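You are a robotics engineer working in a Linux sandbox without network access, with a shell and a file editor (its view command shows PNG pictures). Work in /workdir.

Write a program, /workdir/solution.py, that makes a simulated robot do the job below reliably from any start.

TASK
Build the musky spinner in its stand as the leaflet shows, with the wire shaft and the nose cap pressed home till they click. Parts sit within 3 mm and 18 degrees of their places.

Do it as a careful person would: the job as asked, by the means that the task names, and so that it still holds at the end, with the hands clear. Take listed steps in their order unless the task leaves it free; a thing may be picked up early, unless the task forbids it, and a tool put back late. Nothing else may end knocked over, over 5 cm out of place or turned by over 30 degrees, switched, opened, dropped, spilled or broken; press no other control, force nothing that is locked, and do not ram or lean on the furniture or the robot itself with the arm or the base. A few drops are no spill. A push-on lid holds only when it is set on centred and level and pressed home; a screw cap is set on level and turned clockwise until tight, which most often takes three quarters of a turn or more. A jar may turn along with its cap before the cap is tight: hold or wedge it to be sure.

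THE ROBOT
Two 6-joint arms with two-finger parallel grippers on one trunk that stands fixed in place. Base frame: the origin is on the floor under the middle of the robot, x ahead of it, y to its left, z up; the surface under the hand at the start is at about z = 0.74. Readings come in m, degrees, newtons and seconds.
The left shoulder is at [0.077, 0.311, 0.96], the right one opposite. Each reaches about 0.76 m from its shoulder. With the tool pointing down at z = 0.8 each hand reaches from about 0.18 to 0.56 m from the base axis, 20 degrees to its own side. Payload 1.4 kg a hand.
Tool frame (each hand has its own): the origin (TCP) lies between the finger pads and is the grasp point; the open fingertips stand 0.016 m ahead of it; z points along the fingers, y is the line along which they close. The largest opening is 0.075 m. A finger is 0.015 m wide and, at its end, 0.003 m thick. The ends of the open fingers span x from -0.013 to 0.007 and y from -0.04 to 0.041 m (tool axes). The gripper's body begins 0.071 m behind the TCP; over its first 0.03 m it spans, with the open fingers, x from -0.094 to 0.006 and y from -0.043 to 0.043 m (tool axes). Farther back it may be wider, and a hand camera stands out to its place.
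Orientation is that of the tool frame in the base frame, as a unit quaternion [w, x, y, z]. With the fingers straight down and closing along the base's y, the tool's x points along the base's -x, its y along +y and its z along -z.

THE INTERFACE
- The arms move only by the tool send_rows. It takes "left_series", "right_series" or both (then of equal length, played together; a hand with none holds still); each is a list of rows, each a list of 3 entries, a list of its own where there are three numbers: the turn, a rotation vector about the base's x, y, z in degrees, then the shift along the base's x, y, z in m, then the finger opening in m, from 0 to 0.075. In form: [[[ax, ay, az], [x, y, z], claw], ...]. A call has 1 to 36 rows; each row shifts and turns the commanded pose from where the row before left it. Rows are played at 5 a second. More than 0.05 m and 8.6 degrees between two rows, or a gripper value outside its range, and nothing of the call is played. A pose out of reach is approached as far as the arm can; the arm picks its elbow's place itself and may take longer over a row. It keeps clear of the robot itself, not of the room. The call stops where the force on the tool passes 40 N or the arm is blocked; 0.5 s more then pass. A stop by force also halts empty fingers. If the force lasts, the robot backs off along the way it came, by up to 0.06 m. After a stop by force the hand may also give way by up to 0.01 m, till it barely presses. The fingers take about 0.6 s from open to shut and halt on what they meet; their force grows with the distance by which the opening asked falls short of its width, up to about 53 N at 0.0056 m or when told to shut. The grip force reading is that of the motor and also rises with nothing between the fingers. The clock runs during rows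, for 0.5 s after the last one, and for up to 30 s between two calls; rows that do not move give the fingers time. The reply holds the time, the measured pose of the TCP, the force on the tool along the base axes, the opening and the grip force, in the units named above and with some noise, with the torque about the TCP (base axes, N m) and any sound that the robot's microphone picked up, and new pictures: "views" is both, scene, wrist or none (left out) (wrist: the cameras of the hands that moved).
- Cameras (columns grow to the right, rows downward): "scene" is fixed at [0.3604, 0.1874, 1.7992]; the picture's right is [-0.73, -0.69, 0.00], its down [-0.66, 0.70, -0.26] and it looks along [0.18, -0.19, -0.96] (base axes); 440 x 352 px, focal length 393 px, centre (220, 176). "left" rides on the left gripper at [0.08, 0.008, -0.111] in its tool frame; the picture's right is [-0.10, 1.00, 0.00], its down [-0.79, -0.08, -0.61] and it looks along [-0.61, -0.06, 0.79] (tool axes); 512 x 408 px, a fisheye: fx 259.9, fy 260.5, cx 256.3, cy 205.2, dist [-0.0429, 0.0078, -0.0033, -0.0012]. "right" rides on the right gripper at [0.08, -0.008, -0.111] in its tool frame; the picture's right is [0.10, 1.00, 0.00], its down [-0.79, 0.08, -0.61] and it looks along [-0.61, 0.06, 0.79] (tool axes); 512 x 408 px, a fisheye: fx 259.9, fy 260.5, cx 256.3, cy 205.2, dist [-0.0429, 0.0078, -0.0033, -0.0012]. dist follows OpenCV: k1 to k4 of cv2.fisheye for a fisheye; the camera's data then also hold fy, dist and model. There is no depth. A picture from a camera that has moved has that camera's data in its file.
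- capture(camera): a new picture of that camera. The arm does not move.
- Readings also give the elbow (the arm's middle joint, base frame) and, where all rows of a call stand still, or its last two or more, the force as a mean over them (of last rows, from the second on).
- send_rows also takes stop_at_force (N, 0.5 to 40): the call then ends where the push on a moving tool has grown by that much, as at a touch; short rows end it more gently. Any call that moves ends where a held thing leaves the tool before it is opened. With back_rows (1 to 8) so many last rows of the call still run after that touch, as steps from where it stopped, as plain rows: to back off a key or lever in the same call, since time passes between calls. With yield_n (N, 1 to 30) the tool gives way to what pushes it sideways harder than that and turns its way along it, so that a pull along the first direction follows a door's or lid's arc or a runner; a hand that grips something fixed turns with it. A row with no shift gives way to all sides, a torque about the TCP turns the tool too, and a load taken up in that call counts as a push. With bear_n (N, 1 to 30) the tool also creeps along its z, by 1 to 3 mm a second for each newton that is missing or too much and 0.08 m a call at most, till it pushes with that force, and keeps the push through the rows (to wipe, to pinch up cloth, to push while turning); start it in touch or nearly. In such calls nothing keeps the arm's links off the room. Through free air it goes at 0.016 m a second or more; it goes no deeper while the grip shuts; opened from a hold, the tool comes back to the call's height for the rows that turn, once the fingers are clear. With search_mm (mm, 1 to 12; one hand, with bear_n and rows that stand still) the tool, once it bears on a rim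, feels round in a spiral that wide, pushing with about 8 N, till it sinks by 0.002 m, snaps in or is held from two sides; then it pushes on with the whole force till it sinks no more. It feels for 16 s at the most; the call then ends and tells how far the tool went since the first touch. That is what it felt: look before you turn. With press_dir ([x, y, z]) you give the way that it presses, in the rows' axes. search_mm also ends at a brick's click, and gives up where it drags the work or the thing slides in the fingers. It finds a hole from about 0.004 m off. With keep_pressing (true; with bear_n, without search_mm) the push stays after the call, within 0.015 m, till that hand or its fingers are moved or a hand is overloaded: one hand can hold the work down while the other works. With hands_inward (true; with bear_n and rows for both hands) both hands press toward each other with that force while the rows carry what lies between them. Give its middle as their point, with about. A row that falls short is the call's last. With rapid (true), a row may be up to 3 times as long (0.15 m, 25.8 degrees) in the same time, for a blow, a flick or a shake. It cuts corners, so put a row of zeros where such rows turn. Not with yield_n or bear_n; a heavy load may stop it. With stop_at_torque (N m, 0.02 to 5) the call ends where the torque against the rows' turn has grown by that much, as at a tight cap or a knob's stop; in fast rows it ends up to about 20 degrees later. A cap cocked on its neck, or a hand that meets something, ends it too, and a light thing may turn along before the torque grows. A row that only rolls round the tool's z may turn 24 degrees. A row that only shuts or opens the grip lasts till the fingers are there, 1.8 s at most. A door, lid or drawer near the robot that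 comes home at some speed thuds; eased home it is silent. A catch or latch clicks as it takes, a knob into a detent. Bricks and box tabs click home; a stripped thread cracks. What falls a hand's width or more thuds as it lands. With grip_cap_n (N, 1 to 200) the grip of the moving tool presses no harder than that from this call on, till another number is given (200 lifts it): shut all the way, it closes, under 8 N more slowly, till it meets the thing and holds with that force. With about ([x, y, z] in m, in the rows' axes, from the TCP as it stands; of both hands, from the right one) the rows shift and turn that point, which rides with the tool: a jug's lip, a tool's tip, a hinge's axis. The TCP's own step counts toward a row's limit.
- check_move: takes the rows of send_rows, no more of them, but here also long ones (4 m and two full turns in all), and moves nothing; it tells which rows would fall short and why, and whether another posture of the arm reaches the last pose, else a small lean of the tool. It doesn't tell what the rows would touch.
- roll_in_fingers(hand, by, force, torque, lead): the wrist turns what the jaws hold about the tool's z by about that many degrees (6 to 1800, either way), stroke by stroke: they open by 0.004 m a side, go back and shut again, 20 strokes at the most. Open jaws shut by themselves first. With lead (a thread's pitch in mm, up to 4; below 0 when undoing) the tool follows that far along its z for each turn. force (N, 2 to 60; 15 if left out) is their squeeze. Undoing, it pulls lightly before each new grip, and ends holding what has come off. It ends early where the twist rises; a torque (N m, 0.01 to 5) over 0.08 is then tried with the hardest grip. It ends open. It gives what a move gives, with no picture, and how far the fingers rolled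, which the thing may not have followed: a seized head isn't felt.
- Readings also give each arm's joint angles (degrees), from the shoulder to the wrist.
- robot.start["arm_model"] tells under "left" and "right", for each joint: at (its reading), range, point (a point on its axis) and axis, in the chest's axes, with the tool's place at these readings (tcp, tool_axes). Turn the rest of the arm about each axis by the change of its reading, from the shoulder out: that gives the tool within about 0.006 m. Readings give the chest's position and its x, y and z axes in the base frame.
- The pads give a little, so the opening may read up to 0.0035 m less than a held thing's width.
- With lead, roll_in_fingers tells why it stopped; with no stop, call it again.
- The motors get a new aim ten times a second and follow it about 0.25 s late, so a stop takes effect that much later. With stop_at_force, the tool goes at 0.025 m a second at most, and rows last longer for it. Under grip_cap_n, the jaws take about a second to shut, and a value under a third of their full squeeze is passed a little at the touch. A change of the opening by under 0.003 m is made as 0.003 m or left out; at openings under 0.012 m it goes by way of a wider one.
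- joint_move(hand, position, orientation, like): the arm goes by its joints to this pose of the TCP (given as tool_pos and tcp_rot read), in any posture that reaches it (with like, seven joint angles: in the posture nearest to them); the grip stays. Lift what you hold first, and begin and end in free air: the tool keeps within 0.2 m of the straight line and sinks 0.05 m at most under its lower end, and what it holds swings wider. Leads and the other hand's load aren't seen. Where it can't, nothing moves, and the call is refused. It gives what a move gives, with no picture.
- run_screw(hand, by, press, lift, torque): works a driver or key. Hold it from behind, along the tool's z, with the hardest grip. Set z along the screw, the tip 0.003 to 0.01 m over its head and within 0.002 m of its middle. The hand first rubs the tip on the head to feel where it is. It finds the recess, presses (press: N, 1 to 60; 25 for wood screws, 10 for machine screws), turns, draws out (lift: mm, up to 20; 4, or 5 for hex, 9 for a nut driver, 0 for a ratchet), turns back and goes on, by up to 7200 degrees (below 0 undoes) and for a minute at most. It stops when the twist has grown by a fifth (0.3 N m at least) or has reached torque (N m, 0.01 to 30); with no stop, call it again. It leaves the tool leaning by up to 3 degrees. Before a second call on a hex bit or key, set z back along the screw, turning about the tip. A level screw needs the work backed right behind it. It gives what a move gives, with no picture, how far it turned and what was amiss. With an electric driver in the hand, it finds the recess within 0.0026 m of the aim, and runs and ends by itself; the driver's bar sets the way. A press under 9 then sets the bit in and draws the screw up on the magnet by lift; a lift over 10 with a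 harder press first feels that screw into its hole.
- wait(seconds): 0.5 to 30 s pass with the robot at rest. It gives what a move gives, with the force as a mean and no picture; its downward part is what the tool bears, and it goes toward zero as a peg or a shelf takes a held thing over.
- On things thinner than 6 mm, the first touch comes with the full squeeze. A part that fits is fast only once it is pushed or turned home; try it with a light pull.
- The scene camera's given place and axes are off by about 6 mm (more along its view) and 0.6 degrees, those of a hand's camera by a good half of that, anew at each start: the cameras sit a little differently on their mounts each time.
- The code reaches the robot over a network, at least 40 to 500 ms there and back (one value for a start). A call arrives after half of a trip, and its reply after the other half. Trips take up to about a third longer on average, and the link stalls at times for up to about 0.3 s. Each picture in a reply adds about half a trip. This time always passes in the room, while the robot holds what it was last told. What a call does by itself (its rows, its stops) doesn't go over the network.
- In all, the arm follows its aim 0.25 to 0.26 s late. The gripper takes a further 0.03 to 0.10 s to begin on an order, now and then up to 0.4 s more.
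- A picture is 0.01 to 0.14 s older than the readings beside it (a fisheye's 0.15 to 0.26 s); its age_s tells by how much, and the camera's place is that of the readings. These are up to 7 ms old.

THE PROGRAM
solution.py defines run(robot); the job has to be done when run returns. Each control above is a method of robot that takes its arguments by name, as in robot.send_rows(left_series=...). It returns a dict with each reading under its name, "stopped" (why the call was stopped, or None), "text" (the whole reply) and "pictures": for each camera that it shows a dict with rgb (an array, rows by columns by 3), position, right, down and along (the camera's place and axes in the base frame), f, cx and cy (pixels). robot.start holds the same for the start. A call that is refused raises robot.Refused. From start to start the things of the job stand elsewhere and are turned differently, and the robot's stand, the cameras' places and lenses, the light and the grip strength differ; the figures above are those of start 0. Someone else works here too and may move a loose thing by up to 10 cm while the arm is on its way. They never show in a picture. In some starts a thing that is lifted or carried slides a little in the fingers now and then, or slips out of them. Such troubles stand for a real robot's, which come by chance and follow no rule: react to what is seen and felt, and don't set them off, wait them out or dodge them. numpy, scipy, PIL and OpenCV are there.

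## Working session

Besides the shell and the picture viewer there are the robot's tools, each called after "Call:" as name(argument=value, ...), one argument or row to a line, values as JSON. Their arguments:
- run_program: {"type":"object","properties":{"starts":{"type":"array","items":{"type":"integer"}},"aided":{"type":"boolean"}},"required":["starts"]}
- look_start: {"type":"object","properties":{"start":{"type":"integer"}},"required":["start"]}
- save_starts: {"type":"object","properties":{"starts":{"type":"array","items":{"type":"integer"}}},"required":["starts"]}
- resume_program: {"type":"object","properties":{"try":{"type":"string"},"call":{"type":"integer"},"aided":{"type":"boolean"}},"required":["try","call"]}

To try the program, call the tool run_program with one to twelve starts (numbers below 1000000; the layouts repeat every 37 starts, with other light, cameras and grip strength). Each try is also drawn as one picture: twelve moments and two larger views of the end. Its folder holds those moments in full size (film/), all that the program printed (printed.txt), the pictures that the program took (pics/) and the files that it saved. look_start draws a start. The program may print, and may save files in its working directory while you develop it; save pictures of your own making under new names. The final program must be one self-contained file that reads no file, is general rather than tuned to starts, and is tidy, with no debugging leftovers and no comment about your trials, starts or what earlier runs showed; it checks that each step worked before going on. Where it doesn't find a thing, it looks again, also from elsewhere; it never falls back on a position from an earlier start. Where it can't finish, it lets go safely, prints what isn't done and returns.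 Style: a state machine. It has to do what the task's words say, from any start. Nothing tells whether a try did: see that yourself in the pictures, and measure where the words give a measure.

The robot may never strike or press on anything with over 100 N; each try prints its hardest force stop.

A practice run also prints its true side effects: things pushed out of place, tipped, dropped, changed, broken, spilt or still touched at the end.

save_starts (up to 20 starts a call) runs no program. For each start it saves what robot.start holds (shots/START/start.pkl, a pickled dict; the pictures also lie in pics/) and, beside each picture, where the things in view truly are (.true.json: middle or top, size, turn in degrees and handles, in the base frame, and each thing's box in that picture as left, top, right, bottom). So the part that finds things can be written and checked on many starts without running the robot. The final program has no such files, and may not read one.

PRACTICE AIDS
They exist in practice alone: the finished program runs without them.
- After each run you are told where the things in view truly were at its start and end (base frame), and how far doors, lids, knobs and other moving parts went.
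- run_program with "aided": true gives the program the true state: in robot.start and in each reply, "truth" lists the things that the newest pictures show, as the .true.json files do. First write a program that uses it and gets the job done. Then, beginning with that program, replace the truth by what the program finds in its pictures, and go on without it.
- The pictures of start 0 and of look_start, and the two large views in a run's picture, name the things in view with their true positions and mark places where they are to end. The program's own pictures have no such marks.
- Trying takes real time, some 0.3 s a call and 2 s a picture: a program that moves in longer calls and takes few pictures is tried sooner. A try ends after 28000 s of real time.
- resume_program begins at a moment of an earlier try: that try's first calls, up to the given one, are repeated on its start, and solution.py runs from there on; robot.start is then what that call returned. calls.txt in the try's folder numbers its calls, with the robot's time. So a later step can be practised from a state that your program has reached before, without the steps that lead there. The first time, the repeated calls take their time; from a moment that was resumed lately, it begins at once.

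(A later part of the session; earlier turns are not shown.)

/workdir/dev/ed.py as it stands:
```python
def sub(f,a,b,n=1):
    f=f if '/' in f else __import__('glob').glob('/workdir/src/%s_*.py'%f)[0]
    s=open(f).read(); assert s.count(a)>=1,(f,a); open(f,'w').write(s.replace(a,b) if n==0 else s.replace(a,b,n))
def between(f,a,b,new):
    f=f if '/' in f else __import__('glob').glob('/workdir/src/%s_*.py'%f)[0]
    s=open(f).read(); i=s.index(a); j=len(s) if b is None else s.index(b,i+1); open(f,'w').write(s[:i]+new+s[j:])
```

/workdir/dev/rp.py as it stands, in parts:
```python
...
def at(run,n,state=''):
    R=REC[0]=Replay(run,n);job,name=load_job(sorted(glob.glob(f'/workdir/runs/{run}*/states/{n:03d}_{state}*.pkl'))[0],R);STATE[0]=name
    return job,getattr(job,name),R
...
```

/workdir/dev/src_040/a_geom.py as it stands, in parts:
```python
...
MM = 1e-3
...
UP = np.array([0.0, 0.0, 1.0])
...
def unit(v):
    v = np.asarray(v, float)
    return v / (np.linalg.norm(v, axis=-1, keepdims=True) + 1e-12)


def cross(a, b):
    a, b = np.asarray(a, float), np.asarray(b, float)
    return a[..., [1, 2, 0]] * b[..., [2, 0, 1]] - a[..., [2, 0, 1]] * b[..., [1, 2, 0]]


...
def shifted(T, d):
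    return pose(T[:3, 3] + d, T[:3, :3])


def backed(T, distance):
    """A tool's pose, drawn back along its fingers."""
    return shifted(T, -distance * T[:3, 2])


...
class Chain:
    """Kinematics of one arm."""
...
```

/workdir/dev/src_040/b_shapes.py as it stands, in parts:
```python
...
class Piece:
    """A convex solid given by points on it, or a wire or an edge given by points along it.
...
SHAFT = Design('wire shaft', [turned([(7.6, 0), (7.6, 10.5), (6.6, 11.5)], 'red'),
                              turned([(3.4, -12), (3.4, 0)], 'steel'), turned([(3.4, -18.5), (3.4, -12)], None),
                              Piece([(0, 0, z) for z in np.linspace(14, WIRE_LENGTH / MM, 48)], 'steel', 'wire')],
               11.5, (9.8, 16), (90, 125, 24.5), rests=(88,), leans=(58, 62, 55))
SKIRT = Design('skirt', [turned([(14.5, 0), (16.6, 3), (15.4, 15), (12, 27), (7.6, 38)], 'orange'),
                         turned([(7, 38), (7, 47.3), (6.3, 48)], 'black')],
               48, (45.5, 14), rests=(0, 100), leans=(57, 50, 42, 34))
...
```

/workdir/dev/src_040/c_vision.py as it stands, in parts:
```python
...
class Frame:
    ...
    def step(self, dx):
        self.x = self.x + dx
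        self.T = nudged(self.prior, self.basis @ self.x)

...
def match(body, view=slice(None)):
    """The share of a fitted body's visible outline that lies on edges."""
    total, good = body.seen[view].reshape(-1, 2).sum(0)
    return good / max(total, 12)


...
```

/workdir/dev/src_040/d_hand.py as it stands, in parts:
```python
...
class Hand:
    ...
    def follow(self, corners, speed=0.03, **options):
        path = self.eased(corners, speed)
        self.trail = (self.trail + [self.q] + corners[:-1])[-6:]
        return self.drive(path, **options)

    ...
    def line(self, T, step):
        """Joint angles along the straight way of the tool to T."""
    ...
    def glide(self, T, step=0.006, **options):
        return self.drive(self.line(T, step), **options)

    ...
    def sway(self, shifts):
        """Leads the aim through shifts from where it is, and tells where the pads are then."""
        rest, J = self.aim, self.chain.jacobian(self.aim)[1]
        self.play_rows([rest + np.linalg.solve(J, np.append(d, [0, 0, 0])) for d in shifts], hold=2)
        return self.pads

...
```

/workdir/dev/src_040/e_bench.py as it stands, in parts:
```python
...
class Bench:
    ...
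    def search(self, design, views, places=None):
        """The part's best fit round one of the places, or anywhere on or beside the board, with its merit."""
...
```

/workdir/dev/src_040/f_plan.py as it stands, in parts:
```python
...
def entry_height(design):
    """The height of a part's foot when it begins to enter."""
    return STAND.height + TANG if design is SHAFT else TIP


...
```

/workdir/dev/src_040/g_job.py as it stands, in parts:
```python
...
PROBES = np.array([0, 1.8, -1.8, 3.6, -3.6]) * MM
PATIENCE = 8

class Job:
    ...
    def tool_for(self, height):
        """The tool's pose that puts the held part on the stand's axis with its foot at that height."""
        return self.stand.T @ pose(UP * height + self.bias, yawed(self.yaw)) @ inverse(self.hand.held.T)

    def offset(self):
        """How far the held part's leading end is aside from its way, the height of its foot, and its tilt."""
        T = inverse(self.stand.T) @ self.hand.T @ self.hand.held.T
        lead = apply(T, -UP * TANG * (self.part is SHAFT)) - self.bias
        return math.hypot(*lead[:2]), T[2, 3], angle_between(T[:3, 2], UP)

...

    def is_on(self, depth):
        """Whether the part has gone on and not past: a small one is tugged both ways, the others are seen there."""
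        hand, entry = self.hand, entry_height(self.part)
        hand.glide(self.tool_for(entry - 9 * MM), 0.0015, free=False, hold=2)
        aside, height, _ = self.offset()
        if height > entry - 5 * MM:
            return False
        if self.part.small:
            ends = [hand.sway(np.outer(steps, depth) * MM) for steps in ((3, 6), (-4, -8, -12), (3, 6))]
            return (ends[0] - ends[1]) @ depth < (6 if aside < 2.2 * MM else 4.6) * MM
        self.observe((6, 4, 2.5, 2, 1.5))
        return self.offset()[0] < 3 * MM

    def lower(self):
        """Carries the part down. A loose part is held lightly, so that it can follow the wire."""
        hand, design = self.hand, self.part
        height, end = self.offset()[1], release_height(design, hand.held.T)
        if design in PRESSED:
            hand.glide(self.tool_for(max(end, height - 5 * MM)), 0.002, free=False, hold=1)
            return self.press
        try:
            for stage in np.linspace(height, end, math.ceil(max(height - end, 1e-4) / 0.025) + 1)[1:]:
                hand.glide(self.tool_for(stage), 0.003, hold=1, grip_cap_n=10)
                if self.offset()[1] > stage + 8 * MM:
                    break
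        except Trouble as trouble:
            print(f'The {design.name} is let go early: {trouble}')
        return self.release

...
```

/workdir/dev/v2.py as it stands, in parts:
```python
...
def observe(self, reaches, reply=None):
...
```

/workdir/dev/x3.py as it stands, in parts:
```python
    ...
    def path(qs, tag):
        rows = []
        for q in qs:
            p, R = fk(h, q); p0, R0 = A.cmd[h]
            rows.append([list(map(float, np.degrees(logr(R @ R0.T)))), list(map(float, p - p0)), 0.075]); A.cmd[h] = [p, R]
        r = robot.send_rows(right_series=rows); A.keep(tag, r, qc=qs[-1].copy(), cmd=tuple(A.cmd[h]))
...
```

```bash
cd /workdir && cat > dev/q51.py <<'EOF'
import json, glob, numpy as np
rows=[]
for f in sorted(glob.glob('/workdir/runs/042_*/trials.json')):
    for l in open(f):
        o=json.loads(l); o['run']=f.split('/')[-2][9:]; rows.append(o)
for on in (0,1):
  k=0
  for o in rows:
    if 'side' not in o or o['on']!=on: continue
    s=np.array(o['side']); d=np.array(o['deep'])
    if not on and s[0,1]-s[1,1]>4.5: continue
    k+=1
    if on and k%4: continue
    print('%-4s%4d %-9s L%2.0f down %5.1f %5.1f | side'%(o['run'],o['n'],o['part'][:9],o['lean'],*o['down'][:2]),' '.join('(%4.1f %4.1f)'%tuple(x[:2]) for x in s),'| deep',' '.join('(%4.1f %4.1f)'%tuple(x[:2]) for x in d),'on',on)
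EOF
python3 dev/q51.py; python3 - <<'EOF'
import glob,re,collections,numpy as np
D=collections.defaultdict(list)
for f in sorted(glob.glob('/workdir/runs/03[3489]_*/log.txt')+glob.glob('/workdir/runs/040_*/log.txt')):
    part=None
    for l in open(f):
        m=re.match(r'\[(\d+)\] t=\S+ cpu=\S+ fetch (.*) (left|right) lean (\d+)',l)
        if m: part=m[2].strip(); lean=int(m[4])
        m=re.search(r'is_on offset \[\s*([\d.-]+)\s+([\d.-]+)\s*\] tug ([\d.-]+)',l)
        if m and part and float(m[3])>0 and '040_start75' not in f: D[part.split()[-1],lean].append(float(m[3]))
for k,v in sorted(D.items()): print(k,len(v),np.percentile(v,[0,50,90]).round(1),sorted(v)[-4:])
EOF
```

```text
108  247 first red L50 down  -1.9   1.4 | side ( 0.0  0.6) ( 0.2 -2.7) (-0.3 -3.1) | deep ( 1.4 -5.1) (-5.1 -4.5) (-0.4 -3.1) on 0
108  306 brass bod L50 down   1.9   0.2 | side (-0.3  3.8) (-1.1  2.0) (-0.7  1.8) | deep ( 4.0  1.6) (-1.0  0.7) (-0.7  0.4) on 0
108  417 green bea L50 down   3.4   0.8 | side (-0.2  1.3) (-0.4 -0.6) (-0.3 -1.2) | deep ( 2.0 -2.7) (-1.7 -3.1) (-1.0 -3.3) on 0
108  733 second re L50 down  -1.0  -0.3 | side (-0.0  3.7) (-0.1  0.4) (-0.3 -0.2) | deep ( 1.1  0.5) (-3.9 -0.0) (-0.5  0.2) on 0
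108  751 second re L50 down   2.0   0.9 | side ( 0.3  1.5) ( 0.4 -1.8) ( 0.9 -2.4) | deep ( 3.6 -2.0) (-1.7 -3.3) (-0.3 -3.2) on 0
113  370 green bea L50 down  -2.5   1.1 | side ( 0.3  4.1) ( 0.5  0.2) ( 0.3  0.6) | deep ( 1.8  1.4) (-4.7  0.4) (-0.0  0.2) on 0
113  476 large twi L92 down   1.2   0.2 | side (-0.8  4.1) (-1.8  0.2) (-1.1  0.3) | deep ( 1.2  2.2) (-2.2  0.0) (-2.1  0.8) on 0
113  544 white bea L50 down  -0.4  -1.2 | side ( 0.2  1.0) ( 0.4 -2.6) ( 0.2 -1.0) | deep ( 5.0 -0.8) (-1.3 -0.3) ( 0.4 -0.8) on 0
113  561 white bea L50 down  -1.1   1.1 | side ( 0.4  3.6) ( 0.5 -0.4) ( 0.2 -0.1) | deep ( 1.4 -0.1) (-4.4 -0.5) (-0.0 -0.8) on 0
64   418 green bea L50 down  -1.3  -0.3 | side ( 0.1 -0.4) (-0.6 -4.5) (-0.6 -2.6) | deep ( 0.9 -2.5) (-4.7 -2.5) (-1.8 -2.3) on 0
75   414 green bea L50 down   1.9   1.0 | side ( 0.1  2.7) (-0.2 -0.7) ( 0.2 -2.1) | deep ( 3.7 -1.7) (-1.6 -2.9) ( 0.3 -2.8) on 0
78   741 small twi L92 down   1.1   0.9 | side (-1.1  4.2) (-0.3 -0.2) (-0.8 -0.1) | deep ( 3.0  1.1) (-2.4  3.0) (-1.6  2.5) on 0
99   184 bullet we L57 down   2.4  -1.2 | side ( 0.4  5.1) (-0.8  4.0) (-0.7  3.5) | deep ( 3.4  1.8) (-2.8  2.0) (-0.0  1.8) on 0
99   491 large twi L81 down   1.6   1.8 | side ( 0.1  2.7) ( 0.8 -0.6) ( 0.1 -0.8) | deep ( 2.1 -0.6) (-2.1  1.6) (-1.1  1.2) on 0
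99   569 white bea L50 down   1.1   1.0 | side (-0.2  3.7) (-0.5  0.5) (-0.3  0.7) | deep ( 4.0 -0.2) (-1.2  0.1) (-0.3 -0.1) on 0
99   646 second re L50 down   1.5  -0.3 | side ( 0.6  5.1) (-0.5  0.9) (-0.2  1.8) | deep ( 2.2  0.8) (-0.8  0.2) ( 0.3 -0.0) on 0
108  434 green bea L50 down  -0.3   0.6 | side ( 0.3  1.3) ( 0.4 -1.5) ( 0.6 -1.0) | deep ( 2.5 -0.8) (-0.7  0.1) ( 0.7 -0.3) on 1
108  768 second re L50 down  -0.1   0.6 | side ( 0.0  0.8) ( 0.2 -1.5) ( 0.3 -0.2) | deep ( 2.6 -0.0) (-1.0 -0.3) ( 0.3 -0.3) on 1
113  184 bullet we L57 down   0.5  -0.3 | side (-0.1  0.9) (-0.3 -1.4) ( 0.1 -0.9) | deep ( 1.6 -1.1) (-1.3 -0.8) (-0.5 -1.1) on 1
113  409 green bea L50 down  -0.1  -0.5 | side (-0.4  1.8) (-0.1 -1.4) (-0.2 -0.7) | deep ( 1.9 -0.1) (-1.2 -0.3) (-0.3 -0.5) on 1
113  723 small twi L92 down   0.7  -0.2 | side (-0.3  1.3) ( 0.4 -1.5) (-0.0 -0.9) | deep ( 2.6  0.1) (-2.9  1.1) (-1.1 -0.2) on 1
64   360 brass bod L50 down  -0.1  -0.3 | side ( 0.2  1.5) (-0.1 -1.6) (-0.3 -1.2) | deep ( 1.8 -1.1) (-1.9 -1.2) ( 0.2 -1.1) on 1
64   602 white bea L50 down  -0.3   1.3 | side (-0.0 -0.3) ( 0.5 -3.1) ( 1.0 -2.8) | deep ( 2.6 -2.7) (-0.9 -2.8) ( 0.6 -2.6) on 1
75   214 bullet we L57 down   0.4   0.8 | side (-0.1  0.9) ( 0.1 -2.0) ( 0.2 -1.4) | deep ( 1.8 -1.7) (-2.2 -1.4) ( 0.6 -1.5) on 1
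75   564 large twi L91 down   0.2   0.0 | side ( 0.8  1.0) (-0.1 -2.0) ( 0.9 -1.1) | deep ( 2.6 -0.1) (-1.2 -1.2) (-0.7 -0.6) on 1
75   812 nose cap  L50 down   5.3   0.2 | side (-0.1  1.2) (-0.0 -1.2) (-0.0 -0.3) | deep ( 2.0 -0.3) (-2.2  0.1) (-0.0  0.2) on 1
78   321 brass bod L50 down  -0.5   0.2 | side (-0.1  1.7) ( 0.0 -1.5) (-0.2 -0.1) | deep ( 2.2  0.2) (-1.7 -0.3) ( 0.6 -0.0) on 1
78   656 second re L50 down  -2.2  -0.1 | side (-0.4  1.3) (-0.1 -1.6) (-0.1 -1.0) | deep ( 1.0 -0.8) (-2.0  0.1) ( 0.2 -0.2) on 1
99   210 bullet we L57 down   0.2   0.8 | side ( 0.4  1.5) (-0.1 -1.7) ( 0.1 -0.8) | deep ( 2.0 -0.3) (-1.3 -0.1) ( 0.3 -0.1) on 1
99   509 large twi L81 down   0.1   0.0 | side (-0.6  1.4) (-0.6 -1.6) (-1.5 -0.9) | deep ( 1.4 -0.1) (-2.7  0.2) (-1.8 -0.5) on 1
99   779 nose cap  L50 down   3.0  -0.3 | side (-0.2  2.0) (-0.9 -1.5) (-0.8 -0.1) | deep ( 1.4 -0.2) (-2.5 -0.2) (-0.4 -0.4) on 1
('bead', 50) 235 [2.5 3.1 3.4] [3.7, 3.7, 3.8, 3.8]
('bead', 66) 3 [3.5 5.8 6.4] [3.5, 5.8, 6.5]
('body', 50) 59 [2.7 3.4 3.8] [3.8, 3.9, 3.9, 4.0]
('cap', 50) 56 [2.8 3.7 4.6] [4.7, 4.8, 4.8, 5.5]
('spoon', 74) 1 [3.1 3.1 3.1] [3.1]
('spoon', 82) 17 [2.8 2.9 3.4] [3.2, 3.4, 3.4, 3.4]
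('spoon', 90) 29 [2.5 3.  3.3] [3.3, 3.4, 3.4, 3.4]
('spoon', 100) 1 [3.1 3.1 3.1] [3.1]
('weight', 50) 2 [3.3 3.4 3.5] [3.3, 3.5]
('weight', 57) 61 [3.1 3.9 5.1] [5.6, 5.7, 6.5, 7.5]
```

```bash
cd /workdir && cat src/c_vision.py
```

```text
# ---------------------------------------------------------------- fitting shapes to pictures

class Frame:
    """A pose that a fit may change. spread: how far, as shifts and turns in the given axes."""

    def __init__(self, T, spread=(0,) * 6, axes=None):
        self.T = np.array(T, float)
        self.loosen(spread, axes)

    def loosen(self, spread, axes=None):
        self.prior = self.T.copy()
        basis = np.kron(np.eye(2), np.eye(3) if axes is None else axes) * np.asarray(spread, float)
        self.basis = basis[:, np.asarray(spread) > 0]
        self.x = np.zeros(self.basis.shape[1])
        self.information = np.eye(len(self.x))
        return self

    def step(self, dx):
        self.x = self.x + dx
        self.T = nudged(self.prior, self.basis @ self.x)

    @property
    def p(self):
        return self.T[:3, 3]


class Body(Frame):
    """A rigid thing made of convex pieces."""

    def __init__(self, pieces, T, spread=(0,) * 6, axes=None, weight=1.0):
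        super().__init__(T, spread, axes)
        self.pieces, self.weight = pieces, weight


class View(Frame):
    """A fisheye picture and the pose of its camera."""

    def __init__(self, picture, T, spread=(0,) * 6):
        super().__init__(T, spread)
        self.focal = np.array([picture['f'], picture.get('fy', picture['f'])], float)
        self.centre = np.array([picture['cx'], picture['cy']], float)
        self.lens = picture['dist']
        rgb = np.asarray(picture['rgb'], np.float32)
        rgb = rgb * (100 / np.percentile(rgb[::4, ::4].mean(2), 75))
        self.image = cv2.GaussianBlur(rgb, (0, 0), 0.6)
        self.height, self.width = rgb.shape[:2]
        step = np.linalg.norm(self.image[40:-40:3, 92:-90:3] - self.image[40:-40:3, 90:-92:3], axis=2)
        self.grain = max(1.0, float(np.median(step)))
        self.own = []
        self.tensor = None

    def bend(self, angle):
        a, k = np.minimum(angle, 1.3) ** 2, self.lens
        return 1 + a * (k[0] + a * (k[1] + a * (k[2] + a * k[3])))

    def pixels(self, Y):
        """Pixels of points given in the camera's frame."""
        r = np.hypot(Y[..., 0], Y[..., 1]) + 1e-12
        angle = np.arctan2(r, Y[..., 2])
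        return Y[..., :2] * (angle * self.bend(angle) / r)[..., None] * self.focal + self.centre

    def project(self, X):
        return self.pixels((np.asarray(X, float) - self.p) @ self.T[:3, :3])

    def trace(self, corners):
        """The whole pixels along a closed figure with these corners."""
        X = np.vstack([np.linspace(a, b, 25) for a, b in zip(corners, np.roll(corners, -1, 0))])
        return np.round(self.project(X)).astype(np.int32)

    def directions(self, uv):
        """Directions of pixels in the camera's frame."""
        x = (np.asarray(uv, float) - self.centre) / self.focal
        r = np.hypot(x[..., 0], x[..., 1]) + 1e-12
        angle = r
        for _ in range(6):
            angle = r / self.bend(angle)
        return np.concatenate([x * (np.sin(angle) / r)[..., None], np.cos(angle)[..., None]], -1)

    def rays(self, uv):
        return self.directions(uv) @ self.T[:3, :3].T

    def inside(self, uv, margin=3):
        d = uv - self.centre
        return ((uv[..., 0] > margin) & (uv[..., 0] < self.width - 1 - margin)
                & (uv[..., 1] > margin) & (uv[..., 1] < self.height - 1 - margin)
                & (np.hypot(d[..., 0], d[..., 1]) < 0.96 * self.focal[0] - margin))

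    def sample(self, uv, image=None):
        image = self.image if image is None else image
        grid = np.asarray(uv, np.float32)
        flat = grid.reshape(-1, grid.shape[-2], 2)
        out = cv2.remap(image, flat, None, cv2.INTER_LINEAR, borderMode=cv2.BORDER_REPLICATE)
        return out.reshape(grid.shape[:-1] + image.shape[2:])

    def own_outlines(self):
        found = [Outline(self, body, piece, 8.0) for body in self.own for piece in body.pieces]
        return [o for o in found if len(o.X)]

    def edge_support(self, uv, normal):
        """From 0 to 1: how clearly the picture has an edge with that normal at these pixels."""
        if self.tensor is None:
            gx, gy = (cv2.Sobel(self.image, cv2.CV_32F, i, 1 - i, scale=0.25) for i in (1, 0))
            self.tensor = np.dstack([(gx * gx).sum(2), (gx * gy).sum(2), (gy * gy).sum(2)])
        J = self.sample(uv, self.tensor)
        nx, ny = normal[..., 0], normal[..., 1]
        across = J[..., 0] * nx * nx + 2 * J[..., 1] * nx * ny + J[..., 2] * ny * ny
        strength = np.sqrt(np.maximum(0, across - 2 * (J[..., 0] + J[..., 2] - across)))
        return strength / (strength + 5 * self.grain)


class Outline:
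    """Points along the silhouette of one piece in one view."""

    def __init__(self, view, body, piece, spacing):
        self.body, self.piece = body, piece
        M = inverse(view.T) @ body.T
        Y = apply(M, piece.points)
        middle = Y.mean(0)
        self.X = np.zeros((0, 3))
        if Y[:, 2].max() < 0.01:
            return
        if piece.kind == 'solid':
            along = unit(middle)
            side = unit(cross(along, [0.3, 1.0, 0.1]))
            flat = Y @ np.array([side, cross(along, side)]).T / np.maximum(Y @ along, 1e-3)[:, None]
            order = cv2.convexHull(flat.astype(np.float32), returnPoints=False)[:, 0]
            order = np.append(order, order[0])
        else:
            order = np.arange(len(Y))
        corners, rays = piece.points[order], unit(Y[order])
        length = np.append(0, np.cumsum(np.linalg.norm(np.diff(rays, axis=0), axis=1))) * view.focal[0]
        count = int(np.clip(length[-1] / spacing, 6, 120))
        s = (np.arange(2 * count + 1) / (2 * count)) * length[-1]
        X = np.column_stack([np.interp(s, length, corners[:, i]) for i in range(3)])
        Y = apply(M, X)
        uv = view.pixels(Y)
        tangent = unit(uv[2::2] - uv[:-2:2])
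        self.polygon, self.X, self.uv = uv.astype(np.float32), X[1::2], uv[1::2]
        self.low, self.high = uv.min(0), uv.max(0)
        self.depth, self.camera = np.linalg.norm(Y[1::2], axis=1), inverse(M)
        self.normal = np.column_stack([tangent[:, 1], -tangent[:, 0]])
        self.usable = view.inside(self.uv) & (piece.kind == 'solid' or Y[1::2, 2] > 0.01)
        if piece.zone is not None:
            self.usable &= piece.zone(self.X)

    def meets(self, rays):
        """How far rays, given in the camera's frame, go before they meet the piece."""
        return self.piece.meets(self.camera[:3, 3], rays @ self.camera[:3, :3].T)


def outlines(view, bodies, spacing=2.5):
    """The silhouettes of the bodies, with the hidden stretches marked as not usable."""
    found = [Outline(view, body, piece, spacing) for body in bodies + view.own for piece in body.pieces]
    found = [o for o in found if len(o.X) and view.inside(o.uv, -30).any()]
    solids = [o for o in found if o.piece.kind == 'solid']
    low, high = np.array([o.low for o in solids]) - 4, np.array([o.high for o in solids]) + 4
    for o in found:
        o.usable &= o.body.weight > 0 and o.piece.colour is not None
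        if not solids or not o.usable.any():
            continue
        gap = (3.5 if o.piece.kind == 'wire' else 1.6) * o.normal
        rays = view.directions(np.stack([o.uv + gap, o.uv - gap])).reshape(-1, 3)
        for k in np.flatnonzero(((low < o.high) & (high > o.low)).all(1)):
            if solids[k] is not o:
                outside, inside = solids[k].meets(rays).reshape(2, -1)
                if solids[k].piece.colour == o.piece.colour:
                    o.usable &= np.isinf(outside)
                o.usable &= np.minimum(outside, inside) > o.depth - 1 * MM
    return [o for o in found if o.usable.any()]


def ridge_profile(profile):
    """How much each sample differs from both its neighbours 3 pixels away (samples every half pixel)."""
    before, after = profile[:, 6:-6] - profile[:, :-12], profile[:, 6:-6] - profile[:, 12:]
    return np.maximum(0, np.linalg.norm(before + after, axis=2) - np.linalg.norm(before - after, axis=2)) / 2


def find_edges(view, o, reach):
    """For each usable point of an outline: the offset of the nearest clear edge, and its strength."""
    uv, normal = o.uv[o.usable], o.normal[o.usable]
    pad = 3.0 if o.piece.kind == 'wire' else 0.75
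    s = np.arange(-reach - 0.5 - pad, reach + 0.51 + pad, 0.5)
    points = uv[:, None] + normal[:, None] * s[:, None]
    along = 0.7 * normal[:, None, ::-1] * [1, -1]
    profile = (view.sample(points + along) + view.sample(points - along)) / 2
    if o.piece.kind == 'wire':
        strength, s = ridge_profile(profile), s[6:-6]
    else:
        strength, s = np.linalg.norm(profile[:, 3:] - profile[:, :-3], axis=2), s[:-3] + 0.75
    a, b, c = strength[:, :-2], strength[:, 1:-1], strength[:, 2:]
    score = ((b >= a) & (b > c)) * b / (b + 6 * view.grain) * np.exp(-0.5 * (s[1:-1] / (0.8 * reach)) ** 2)
    rows, best = np.arange(len(uv)), score.argmax(1)
    a, b, c = a[rows, best], b[rows, best], c[rows, best]
    offset = s[1:-1][best] + 0.25 * (a - c) / np.minimum(a - 2 * b + c, -1e-6)
    clear = (score[rows, best] > 0) * np.clip(b / view.grain / 2.5 - 0.6, 0, 1)
    return np.clip(offset, -reach - 1, reach + 1), clear


def fit(views, bodies, reaches=(5, 3, 2, 1.5)):
    """Moves the loose views and bodies till the silhouettes lie on the pictures' edges.

    Sets body.seen: for each view, the numbers of outline points that are in sight and that match."""
    frames = [f for f in views + bodies + [b for v in views for b in v.own] if len(f.x)]
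    ends = np.cumsum([0] + [len(f.x) for f in frames])
    slot = {id(f): slice(a, b) for f, a, b in zip(frames, ends, ends[1:])}
    for reach in reaches:
        planes = []
        for view in views:
            for o in outlines(view, bodies):
                offset, clear = find_edges(view, o, reach)
                normal = o.normal[o.usable]
                uv = o.uv[o.usable] + normal * offset[:, None]
                plane = unit(cross(view.directions(uv), view.directions(uv + normal[:, ::-1] * [1, -1])))
                planes.append((view, o.body, o.X[o.usable], plane, clear))
        scale = max(0.45, 0.3 * reach)
        for _ in range(3):
            H = np.eye(ends[-1])
            g = np.concatenate([f.x for f in frames] + [[]])
            for body in bodies + [b for v in views for b in v.own]:
                body.seen = np.zeros((len(views), 2))
            for view, body, X, plane, clear in planes:
                W = apply(body.T, X)
                arm = W - view.p
                slope = plane @ view.T[:3, :3].T * (view.focal[0] / np.linalg.norm(arm, axis=1))[:, None]
                miss = (slope * arm).sum(1)
                body.seen[views.index(view)] += len(X), (clear * (np.abs(miss) < 1)).sum()
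                weight = body.weight * clear / (1 + (miss / scale) ** 2) ** 2 / (2 * scale) ** 2
                J = np.zeros((len(X), ends[-1]))
                if len(body.x):
                    J[:, slot[id(body)]] = np.hstack([slope, cross(W - body.p, slope)]) @ body.basis
                if len(view.x):
                    J[:, slot[id(view)]] = -np.hstack([slope, cross(arm, slope)]) @ view.basis
                H += J.T @ (J * weight[:, None])
                g += J.T @ (weight * miss)
            if not frames:
                return
            dx = -np.linalg.solve(H, g)
            for f in frames:
                f.step(dx[slot[id(f)]])
    covariance = np.linalg.inv(H)
    for f in frames:
        f.information = np.linalg.inv(covariance[slot[id(f)], slot[id(f)]])


def match(body, view=slice(None)):
    """The share of a fitted body's visible outline that lies on edges."""
    total, good = body.seen[view].reshape(-1, 2).sum(0)
    return good / max(total, 12)


def best_shift(view, bodies, reach, others=()):
    """The picture shift, up to the reach in pixels, that best lays the bodies' outlines on edges."""
    found = [o for o in outlines(view, list(bodies) + list(others), 3.5) if o.body in bodies
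             and o.piece.kind != 'wire']
    if not found:
        return np.zeros(2), 0.0
    uv = np.vstack([o.uv[o.usable] for o in found])
    normal = np.vstack([o.normal[o.usable] for o in found])
    steps = np.arange(-round(reach), round(reach) + 1)
    shifts = np.array(list(itertools.product(steps, steps)), float)
    score = view.edge_support(uv + shifts[:, None], normal).mean(1)
    best = np.argmax(score * (1 - 0.15 * (shifts ** 2).sum(1) / reach ** 2))
    return shifts[best], float(score[best])


def slide(view, frame, bodies, point, reach, others=()):
    """Coarse fit: moves the frame, a body or the view, so that the bodies round the point meet the picture."""
    shift, score = best_shift(view, bodies, reach, others)
    ray = view.rays(view.project(point) + shift)
    across = np.eye(3) - np.outer(ray, ray)
    J = across @ np.hstack([np.eye(3), cross(np.eye(3), point - frame.p).T]) @ frame.basis
    wanted = across @ (point - view.p)
    frame.step(np.linalg.lstsq(J, wanted if frame is view else -wanted, rcond=1e-3)[0])
    return score


def sweep(views, bodies, offsets, others=()):
    """For each offset of the bodies: how well their outlines lie on the edges of the views."""
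    total, count = np.zeros(len(offsets)), np.full(len(offsets), 15.0)
    for view in views:
        found = [o for o in outlines(view, bodies + list(others), 4.0) if o.body in bodies]
        if found:
            uv = view.project(np.vstack([apply(o.body.T, o.X[o.usable]) for o in found]) + offsets[:, None])
            seen = view.inside(uv)
            total += (view.edge_support(uv, np.vstack([o.normal[o.usable] for o in found])) * seen).sum(1)
            count += seen.sum(1)
    return total / count


def support(view, body, others):
    """From 0 to 1: how well the visible outline of a body lies on the edges of a view."""
    found = [o for o in outlines(view, [body] + others, 1.5) if o.body is body]
    edges = [view.edge_support(o.uv[o.usable], o.normal[o.usable]) for o in found]
    return sum(e.sum() for e in edges) / (8 + sum(len(e) for e in edges))


def grid(reach, step):
    """Level offsets out to the reach."""
    s = np.arange(-round(reach / step), round(reach / step) + 1) * step
    return np.array([(x, y, 0.0) for x in s for y in s if math.hypot(x, y) <= reach + 1e-9])


class EdgeMap:
    """For the pixels round a point of a view, and eight directions: how well an edge near them supports an outline."""
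    HALF = 110

    def __init__(self, view, point):
        self.view, self.corner = view, np.round(view.project(point)) - self.HALF
        uv = np.dstack(np.meshgrid(*[np.arange(2 * self.HALF + 1.0)] * 2)) + self.corner
        self.blind = (~view.inside(uv)).astype(np.uint8)
        for o in view.own_outlines():
            cv2.fillPoly(self.blind, [np.round(o.polygon - self.corner).astype(np.int32)], 1)
        self.blind = cv2.dilate(self.blind, np.ones((7, 7))) > 0
        self.sharp = [view.edge_support(uv, np.array([-math.sin(a), math.cos(a)])) for a in np.arange(8) * math.pi / 8]
        self.spread = None

    def widen(self, width):
        """Lets the edges count out to about this many pixels."""
        disc = cv2.getStructuringElement(cv2.MORPH_ELLIPSE, (2 * (width // 2) + 1,) * 2)
        maps = [np.sqrt(cv2.GaussianBlur(cv2.dilate(m, disc), (0, 0), 0.5 * width + 0.1)) for m in self.sharp]
        self.spread = np.where(self.blind, np.mean(maps) + 0.1, maps)

    def score(self, loops):
        """The mean support of closed curves, whose points run along the last axis but one."""
        uv = self.view.project(loops) - self.corner
        along = np.roll(uv, 1, -2) - np.roll(uv, -1, -2)
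        direction = np.round(np.arctan2(along[..., 1], along[..., 0]) * 8 / math.pi).astype(int) % 8
        u, v = np.moveaxis(np.clip(uv + 0.5, 0, 2 * self.HALF).astype(int), -1, 0)
        return self.spread[direction, v, u].mean(-1)
```

```bash
cd /workdir && cat > dev/q52.py <<'EOF'
import json, glob, numpy as np
rows=[]
for f in sorted(glob.glob('/workdir/runs/042_*/trials.json')):
    for l in open(f):
        o=json.loads(l); o['run']=f.split('/')[-2][9:]
        if 'side' in o: rows.append(o)
for o in rows:
    P=np.vstack([[0,0,0],o['side'],o['deep']]); o['se']=np.ptp(P[:,1]); o['de']=np.ptp(P[:,0]); o['as']=np.hypot(*o['down'][:2]); o['se3']=np.ptp(P[:4,1])
for grp,sel in (('small',lambda o:'spoon' not in o['part']),('spoon',lambda o:'spoon' in o['part'])):
  for on in (1,0):
    R=[o for o in rows if o['on']==on and sel(o)]
    R.sort(key=lambda o:-o['se'] if on else o['se'])
    print(grp,'on' if on else 'off',len(R),' '.join('[%s s%.1f d%.1f a%.1f]'%(o['part'][:2]+o['part'][-2:],o['se'],o['de'],o['as']) for o in R[:12]))
    R.sort(key=lambda o:-o['de'] if on else o['de'])
    print('    by depth',' '.join('[%s s%.1f d%.1f a%.1f]'%(o['part'][:2]+o['part'][-2:],o['se'],o['de'],o['as']) for o in R[:8]))
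EOF
python3 dev/q52.py; diff dev/v0.py dev/v2.py | head -70; grep -n "zone" src/*.py
```

```text
small on 48 [noap s3.5 d3.9 a3.0] [brdy s3.5 d4.0 a0.5] [fiad s3.4 d3.6 a0.1] [brdy s3.3 d3.2 a0.3] [whad s3.3 d2.8 a1.6] [grad s3.2 d3.1 a0.6] [grad s3.2 d3.6 a0.6] [sead s3.2 d3.0 a0.7] [noap s3.2 d3.7 a0.4] [buht s3.2 d3.6 a1.0] [brdy s3.2 d3.5 a0.3] [sead s3.2 d3.0 a0.7]
    by depth [buht s2.5 d4.7 a3.2] [noap s2.5 d4.5 a1.2] [noap s2.7 d4.3 a0.9] [noap s2.4 d4.2 a5.3] [buht s3.1 d4.1 a0.4] [noap s1.9 d4.0 a0.4] [brdy s3.5 d4.0 a0.5] [brdy s3.2 d4.0 a0.5]
small off 46 [whad s3.6 d6.3 a1.3] [brdy s3.8 d5.1 a1.9] [sead s4.0 d5.0 a1.0] [whad s4.0 d5.2 a1.5] [grad s4.1 d6.5 a2.8] [whad s4.3 d5.8 a1.6] [grad s4.5 d5.7 a1.3] [grad s4.5 d3.6 a3.5] [sead s4.8 d5.3 a2.2] [buht s5.1 d6.2 a2.7] [sead s5.1 d2.9 a1.5] [grad s5.4 d5.3 a1.7]
    by depth [sead s5.1 d2.9 a1.5] [grad s4.5 d3.6 a3.5] [noap s6.2 d3.8 a2.1] [fiad s6.5 d4.0 a2.8] [whad s5.7 d4.0 a2.4] [fiad s6.0 d4.1 a3.0] [sead s6.2 d4.1 a0.7] [fiad s5.5 d4.8 a1.4]
spoon on 13 [smon s3.1 d4.3 a0.2] [laon s3.0 d3.8 a0.2] [smon s3.0 d3.9 a0.6] [smon s3.0 d4.4 a0.1] [laon s3.0 d4.1 a0.1] [laon s2.9 d3.5 a0.1] [laon s2.8 d4.0 a0.1] [smon s2.8 d3.3 a0.2] [smon s2.8 d5.5 a0.7] [laon s2.8 d4.4 a0.6] [smon s2.7 d5.8 a1.0] [laon s2.5 d5.9 a1.4]
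    by depth [smon s2.4 d7.2 a0.2] [laon s2.5 d5.9 a1.4] [smon s2.7 d5.8 a1.0] [smon s2.8 d5.5 a0.7] [smon s3.0 d4.4 a0.1] [laon s2.8 d4.4 a0.6] [smon s3.1 d4.3 a0.2] [laon s3.0 d4.1 a0.1]
spoon off 6 [laon s3.5 d4.2 a2.4] [laon s4.1 d3.4 a1.2] [smon s4.4 d5.4 a1.4] [laon s6.8 d5.9 a0.7] [laon s7.1 d7.2 a0.5] [laon s7.4 d6.8 a1.3]
    by depth [laon s4.1 d3.4 a1.2] [laon s3.5 d4.2 a2.4] [smon s4.4 d5.4 a1.4] [laon s6.8 d5.9 a0.7] [laon s7.4 d6.8 a1.3] [laon s7.1 d7.2 a0.5]
0a1,28
> def find_edges(view, o, reach):
>     uv, normal = o.uv[o.usable], o.normal[o.usable]
>     pad = 3.0 if o.piece.kind == 'wire' else 0.75
>     s = np.arange(-reach - 0.5 - pad, reach + 0.51 + pad, 0.5)
>     points = uv[:, None] + normal[:, None] * s[:, None]
>     along = 0.7 * normal[:, None, ::-1] * [1, -1]
>     profile = (view.sample(points + along) + view.sample(points - along)) / 2
>     if o.piece.kind == 'wire':
>         strength, s = ridge_profile(profile), s[6:-6]
>     else:
>         step=profile[:, 3:] - profile[:, :-3]
>         strength, s = np.linalg.norm(step, axis=2), s[:-3] + 0.75
>         if o.piece.zone is not None: strength=strength*(step.sum(2)>0)
>     a, b, c = strength[:, :-2], strength[:, 1:-1], strength[:, 2:]
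>     score = ((b >= a) & (b > c)) * b / (b + 6 * view.grain) * np.exp(-0.5 * (s[1:-1] / (0.8 * reach)) ** 2)
>     rows, best = np.arange(len(uv)), score.argmax(1)
>     a, b, c = a[rows, best], b[rows, best], c[rows, best]
>     offset = s[1:-1][best] + 0.25 * (a - c) / np.minimum(a - 2 * b + c, -1e-6)
>     clear = (score[rows, best] > 0) * np.clip(b / view.grain / 2.5 - 0.6, 0, 1)
>     return np.clip(offset, -reach - 1, reach + 1), clear
> WF,WL=3,1
> def observe(self, reaches, reply=None):
>         hand, watcher = self.hand, self.bench.other(self.hand)
>         mine, theirs = hand.view(reply), watcher.view()
>         fingers, mine.own, as_read = Body(gripper(hand.opening), hand.T, weight=WF), [], theirs.T
>         others = [fingers, Body(hand.held.pieces, hand.T @ hand.held.T, weight=WL*(not self.part.tiny))]
>         fit([theirs.loosen([1.5 * MM] * 3 + [0.2 * DEG] * 3)], others, (7, 5, 3, 2))
>         start = theirs.T
1a30,48
>         def fitted(shift):
>             stand = Body(self.stand.pieces, shifted(self.stand.T, shift), [2 * MM, 2 * MM, MM, 0.3 * DEG, 0.3 * DEG, 0])
>             theirs.T = start
>             fit([mine, theirs.loosen([0] * 6)], others + [stand], reaches[:-2])
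>             fit([mine, theirs.loosen([1.2 * MM] * 3 + [0.2 * DEG] * 3)], others + [stand], reaches[-2:])
>             return min(match(stand, 0), match(stand, 1)), stand, theirs.T
> 
>         quality, stand, T = fitted(np.zeros(3))
>         if quality < 0.6:
>             offsets, theirs.T = grid(8 * MM, 0.5 * MM), start
>             score = sweep([mine, theirs], [Body(self.stand.pieces, self.stand.T)], offsets, others)
>             quality, stand, T = max((quality + 0.05, stand, T), fitted(offsets[score.argmax()]), key=first)
>         if quality < 0.35:
>             raise Trouble('the stand does not show where it should')
>         theirs.T, correction = T, self.stand.T @ inverse(stand.T)
>         watcher.drift = correction @ T @ inverse(as_read) @ watcher.drift
>         self.fit_held([mine, theirs.loosen([0] * 6)], [fingers, stand])
>         hand.drift = correction @ hand.drift
> Job.observe=observe
src/b_shapes.py:8:    A piece without a colour only hides others. zone tells which points of its outline can be trusted."""
src/b_shapes.py:10:    def __init__(self, points, colour, kind='solid', zone=None):
src/b_shapes.py:12:        self.colour, self.kind, self.zone = colour, kind, zone
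src/b_shapes.py:86:        pieces.append(Piece(points, 'black' if k < 2 else None, zone=near_tips))
src/c_vision.py:145:        if piece.zone is not None:
src/c_vision.py:146:            self.usable &= piece.zone(self.X)
```

```bash
cd /workdir && sed -n 1,30p src/b_shapes.py && sed -n 70,100p src/b_shapes.py && grep -n "'black'" src/*.py && cat dev/ed.py && cat dev/rp.py
```

```text
# ---------------------------------------------------------------- shapes (sizes in mm)

class Piece:
    """A convex solid given by points on it, or a wire or an edge given by points along it.

    A piece without a colour only hides others. zone tells which points of its outline can be trusted."""

    def __init__(self, points, colour, kind='solid', zone=None):
        self.points = np.asarray(points, float) * MM
        self.colour, self.kind, self.zone = colour, kind, zone

    def skin(self):
        """Points a few millimetres apart all over the piece."""
        if self.kind != 'solid':
            return self.points
        step = np.clip(np.ptp(self.points, axis=0).max() / 8, 3 * MM, 12 * MM)
        cloud = []
        for a, b, c in self.points[ConvexHull(self.points).simplices]:
            n = int(2 * max(np.linalg.norm(b - a), np.linalg.norm(c - a), np.linalg.norm(c - b)) / step) + 1
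            cloud += [a + (b - a) * i / n + (c - a) * j / n for i in range(n + 1) for j in range(n + 1 - i)]
        cloud = np.array(cloud)
        cloud = cloud[np.argsort(-np.linalg.norm(cloud - cloud.mean(0), axis=1))]
        return cloud[np.unique(np.floor(cloud / step), axis=0, return_index=True)[1]]

    def faces(self):
        return np.unique(ConvexHull(self.points).equations.round(5), axis=0)
          [(7.1, 2, -40), (-52.6, 2.8, -40), (7.5, 17.2, -40), (-52, 17.2, -40)],
          [(7.5, 1, -68), (-80, 1, -68), (7.5, 30, -68), (-80, 30, -68), (7.5, 28, -54), (-60, 28, -54)]]
FINGER_PIECES = [Piece(a + b, None) for a, b in zip(FINGER, FINGER[1:])]
PALM = box((-94, 8), (-46, 46), (-102, -63), None)
HAND_PIECES = [PALM, box((-78, -10), (-34, 34), (-145, -102), None), box((-10, 80), (-13, 13), (-126, -110), None)]
ROBOT = [box((-200, 160), (-170, 170), (500, 1030), None), box((-200, 170), (-400, 400), (500, 890), None),
         *(turned([(68, 890), (68, 1030)], None, (60, y), 12) for y in (300, -300))]
LIMB, WIDE = 56 * MM, 75 * MM
PAD, WRIST = np.array([(2.0, 0.0, 8.2), (-44.0, 0.0, -167.0)]) * MM


def gripper(opening):
    """The fingers and the palm in the tool's frame."""
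    pieces = [PALM]
    for side, (k, piece) in itertools.product((1, -1), enumerate(FINGER_PIECES)):
        points = (piece.points + [0, opening / 2, 0]) * [1, side, 1] / MM
        pieces.append(Piece(points, 'black' if k < 2 else None, zone=near_tips))
    return pieces


def bead(colour):
    return [turned([(r, 6 + side * z) for r, z in ((3.8, 6), (5.6, 4), (6.5, 2), (6.8, 0)) for side in (1, -1)],
                   colour)]


def twin_spoon(length, width, colour):
    """A hub with its foot at the origin and two blades that hang from it in the xz plane."""
    pieces = [turned([(5.4, 0), (6, .6), (6, 15.4), (5.4, 16)], 'steel')]
    a, flare = np.arange(32)[:, None] * math.pi / 16, 34.2 * DEG
    for side in (1, -1):
        along = np.array([side * math.sin(flare), 0, -math.cos(flare)])
src/b_shapes.py:86:        pieces.append(Piece(points, 'black' if k < 2 else None, zone=near_tips))
src/b_shapes.py:136:                         turned([(54.4, 0), (54.4, 15), (53.4, 16)], 'black', sides=48)], 62, (50, 24),
src/b_shapes.py:143:                         turned([(7, 38), (7, 47.3), (6.3, 48)], 'black')],
src/b_shapes.py:155:NOSE = Design('nose cap', [turned([(6, 0), (6.7, .7), (6.9, 13.3), (4.2, 18.2)], 'black'),
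def sub(f,a,b,n=1):
    f=f if '/' in f else __import__('glob').glob('/workdir/src/%s_*.py'%f)[0]
    s=open(f).read(); assert s.count(a)>=1,(f,a); open(f,'w').write(s.replace(a,b) if n==0 else s.replace(a,b,n))
def between(f,a,b,new):
    f=f if '/' in f else __import__('glob').glob('/workdir/src/%s_*.py'%f)[0]
    s=open(f).read(); i=s.index(a); j=len(s) if b is None else s.index(b,i+1); open(f,'w').write(s[:i]+new+s[j:])
"""offline replay: from rp import *; job,state,R=at('022',100,'align')"""
import sys,glob,pickle,os
exec(compile(''.join(open(f).read() for f in sorted(glob.glob('/workdir/src/[a-y]_*.py')))+open('/workdir/dev/hook.py').read(),'sol','exec'))
def records(run):
    f=open(glob.glob(f'/workdir/runs/{run}*')[0]+'/rec.pkl','rb');out=[]
    while True:
        try: out.append(pickle.load(f))
        except EOFError: return out
def decode(r):
    r=dict(r);r['pictures']={c:{**p,'rgb':cv2.imdecode(p['rgb'],1)} for c,p in r['pictures'].items()};return r
class Replay:
    class Refused(Exception): pass
    def __init__(s,run,n=0):
        L=records(run);s.start=decode(L[0][2]);s.L={r.get('n',i+1):(a,k,r) for i,(a,k,r) in enumerate(L[1:])};s.n=n;s.t=0
    def __getattr__(s,name):
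        if name.startswith('_'): raise AttributeError(name)
        def call(**kw):
            if name=='check_move' and s.L[s.n+1][0]!=name: return {'text':''}
            s.n+=1;assert s.L[s.n][0]==name,(s.n,name,s.L[s.n][0]);return decode(s.L[s.n][2])
        return call
def at(run,n,state=''):
    R=REC[0]=Replay(run,n);job,name=load_job(sorted(glob.glob(f'/workdir/runs/{run}*/states/{n:03d}_{state}*.pkl'))[0],R);STATE[0]=name
    return job,getattr(job,name),R
def snap(*a,**k): pass
def sheet(ims,cols=3,out='/tmp/p.png'):
    h=max(i.shape[0] for i in ims);w=max(i.shape[1] for i in ims);W=np.zeros((h*-(-len(ims)//cols),w*min(cols,len(ims)),3),np.uint8)
    for k,i in enumerate(ims): W[k//cols*h:k//cols*h+i.shape[0],k%cols*w:k%cols*w+i.shape[1]]=i
    cv2.imwrite(out,W[...,::-1])
def survey_of(run,upto=32):
    L=records(run);R=REC[0]=Replay(run);b=Bench(R);H={h.name:h for h in b.hands};views=[]
    for k,(name,kw,r) in enumerate(L[1:upto+1]):
        r=decode(r)
        if name in ('check_move','wait'): continue
        if name=='capture':
            h=H[kw['camera']];h.robot=type('C',(),{'capture':lambda s,camera:r})();h.find_mount();h.robot=R
        else:
            h=H['left' if 'left_series' in kw else 'right'];h.read(r)
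            if r['pictures']: views.append(h.view(r))
    b.views=views[:12];b.find_board();b.refine_arms((6,4,3,2,1.5));b.refine_arms((3,2,1.5));b.views=views;b.refine_arms((3,2,1.5));return b
```

```bash
cd /workdir/dev && cat > _e.py <<'EOF'
from ed import *
sub('b','''    A piece without a colour only hides others. zone tells which points of its outline can be trusted."""

    def __init__(self, points, colour, kind='solid', zone=None):
        self.points = np.asarray(points, float) * MM
        self.colour, self.kind, self.zone = colour, kind, zone
''','''    A piece without a colour only hides others. zone tells which points of its outline can be trusted. The outline
    of a dark piece lies only on edges that are brighter outside."""

    def __init__(self, points, colour, kind='solid', zone=None, dark=False):
        self.points = np.asarray(points, float) * MM
        self.colour, self.kind, self.zone, self.dark = colour, kind, zone, dark
''')
sub('b',"zone=near_tips))","zone=near_tips, dark=True))")
sub('c','''        strength, s = np.linalg.norm(profile[:, 3:] - profile[:, :-3], axis=2), s[:-3] + 0.75
''','''        step, s = profile[:, 3:] - profile[:, :-3], s[:-3] + 0.75
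        strength = np.linalg.norm(step, axis=2) * (step.sum(2) > 0 if o.piece.dark else 1)
''')
between('g','    def is_on(self, depth):','    def lower(self):','''    def is_on(self, depth):
        """Whether the part has gone on and not past. Large parts are seen there, and all but the two largest are
        tugged to four sides: on the wire they hardly follow. A spoon is judged by the sideways tugs alone."""
        hand, design, entry = self.hand, self.part, entry_height(self.part)
        hand.glide(self.tool_for(entry - 9 * MM), 0.0015, free=False, hold=2)
        if self.offset()[1] > entry - 5 * MM:
            return False
        if not design.small:
            self.observe((6, 4, 2.5, 2, 1.5))
            if self.offset()[0] > (2.3 if design.bladed else 3) * MM:
                return False
        if design in (SHAFT, SKIRT):
            return True
        ways = np.array([cross(UP, depth), depth][:1 + design.small])
        limits = np.array([3.7, 6 if self.offset()[0] < 2.2 * MM else 4.6]) + 0.3 * (self.offers - 1)
        ends = [hand.pads] + [hand.sway(np.outer(steps, way) * MM) for way in ways for steps in TUG]
        return (np.ptp(ends @ ways.T, axis=0) < limits[:len(ways)] * MM).all()

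''')
sub('g','''PATIENCE = 8''','''TUG = (3, 6), (-4, -8, -12), (3, 6)
PATIENCE = 8''')
EOF
python3 _e.py && cat > /tmp/t.py <<'EOF'
import sys; sys.path.insert(0,'/workdir/dev')
import rp; from rp import *
Piece.dark=False
job,state,R=at('042_start108',860,'release'); h=job.hand
print(np.degrees(h.q), np.degrees(Chain.LOW), np.degrees(Chain.HIGH))
away = -unit((h.T[:3, 2] + h.T[:3, 0]) * [1, 1, 0])
print(h.T[:3,:3], away)
for name,T in (('away',shifted(h.T,.04*(away+.3*UP))),('level',shifted(h.T,.04*away)),('half',shifted(h.T,.02*(away+.3*UP))),('backed',backed(h.T,.04)),('backed2',backed(h.T,.025))):
    try: print(name,np.degrees(h.line(T,.005)[-1]))
    except Trouble as e: print(name,e)
EOF
python3 /tmp/t.py; grep -n "small\b\|tiny\b\|bladed" ../src/b_shapes.py
```

```text
[ 48.43  31.01 127.82 -86.3  123.62  -7.81] [-140.  -60.   31.  -84.    6. -114.] [165. 114. 171.  84. 174. 114.]
[[ 0.23  0.2   0.95]
 [-0.03  0.98 -0.2 ]
 [-0.97  0.01  0.23]] [-0.98  0.19  0.  ]
away the left arm cannot reach
level the left arm cannot reach
half [ 50.39  27.79 131.76 -87.4  125.5   -8.49]
backed the left arm cannot reach
backed2 the left arm cannot reach
127:        self.bladed, self.tiny = 'spoon' in name, 'bead' in name
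128:        self.colour = pieces[self.bladed].colour
131:        self.small = np.ptp(self.points, axis=0).max() < 30 * MM
155:SMALL_SPOON = Design('small twin spoon', twin_spoon(34.1, 24.6, 'silver'), 16, (12, 12), rests=(104, 0))
```

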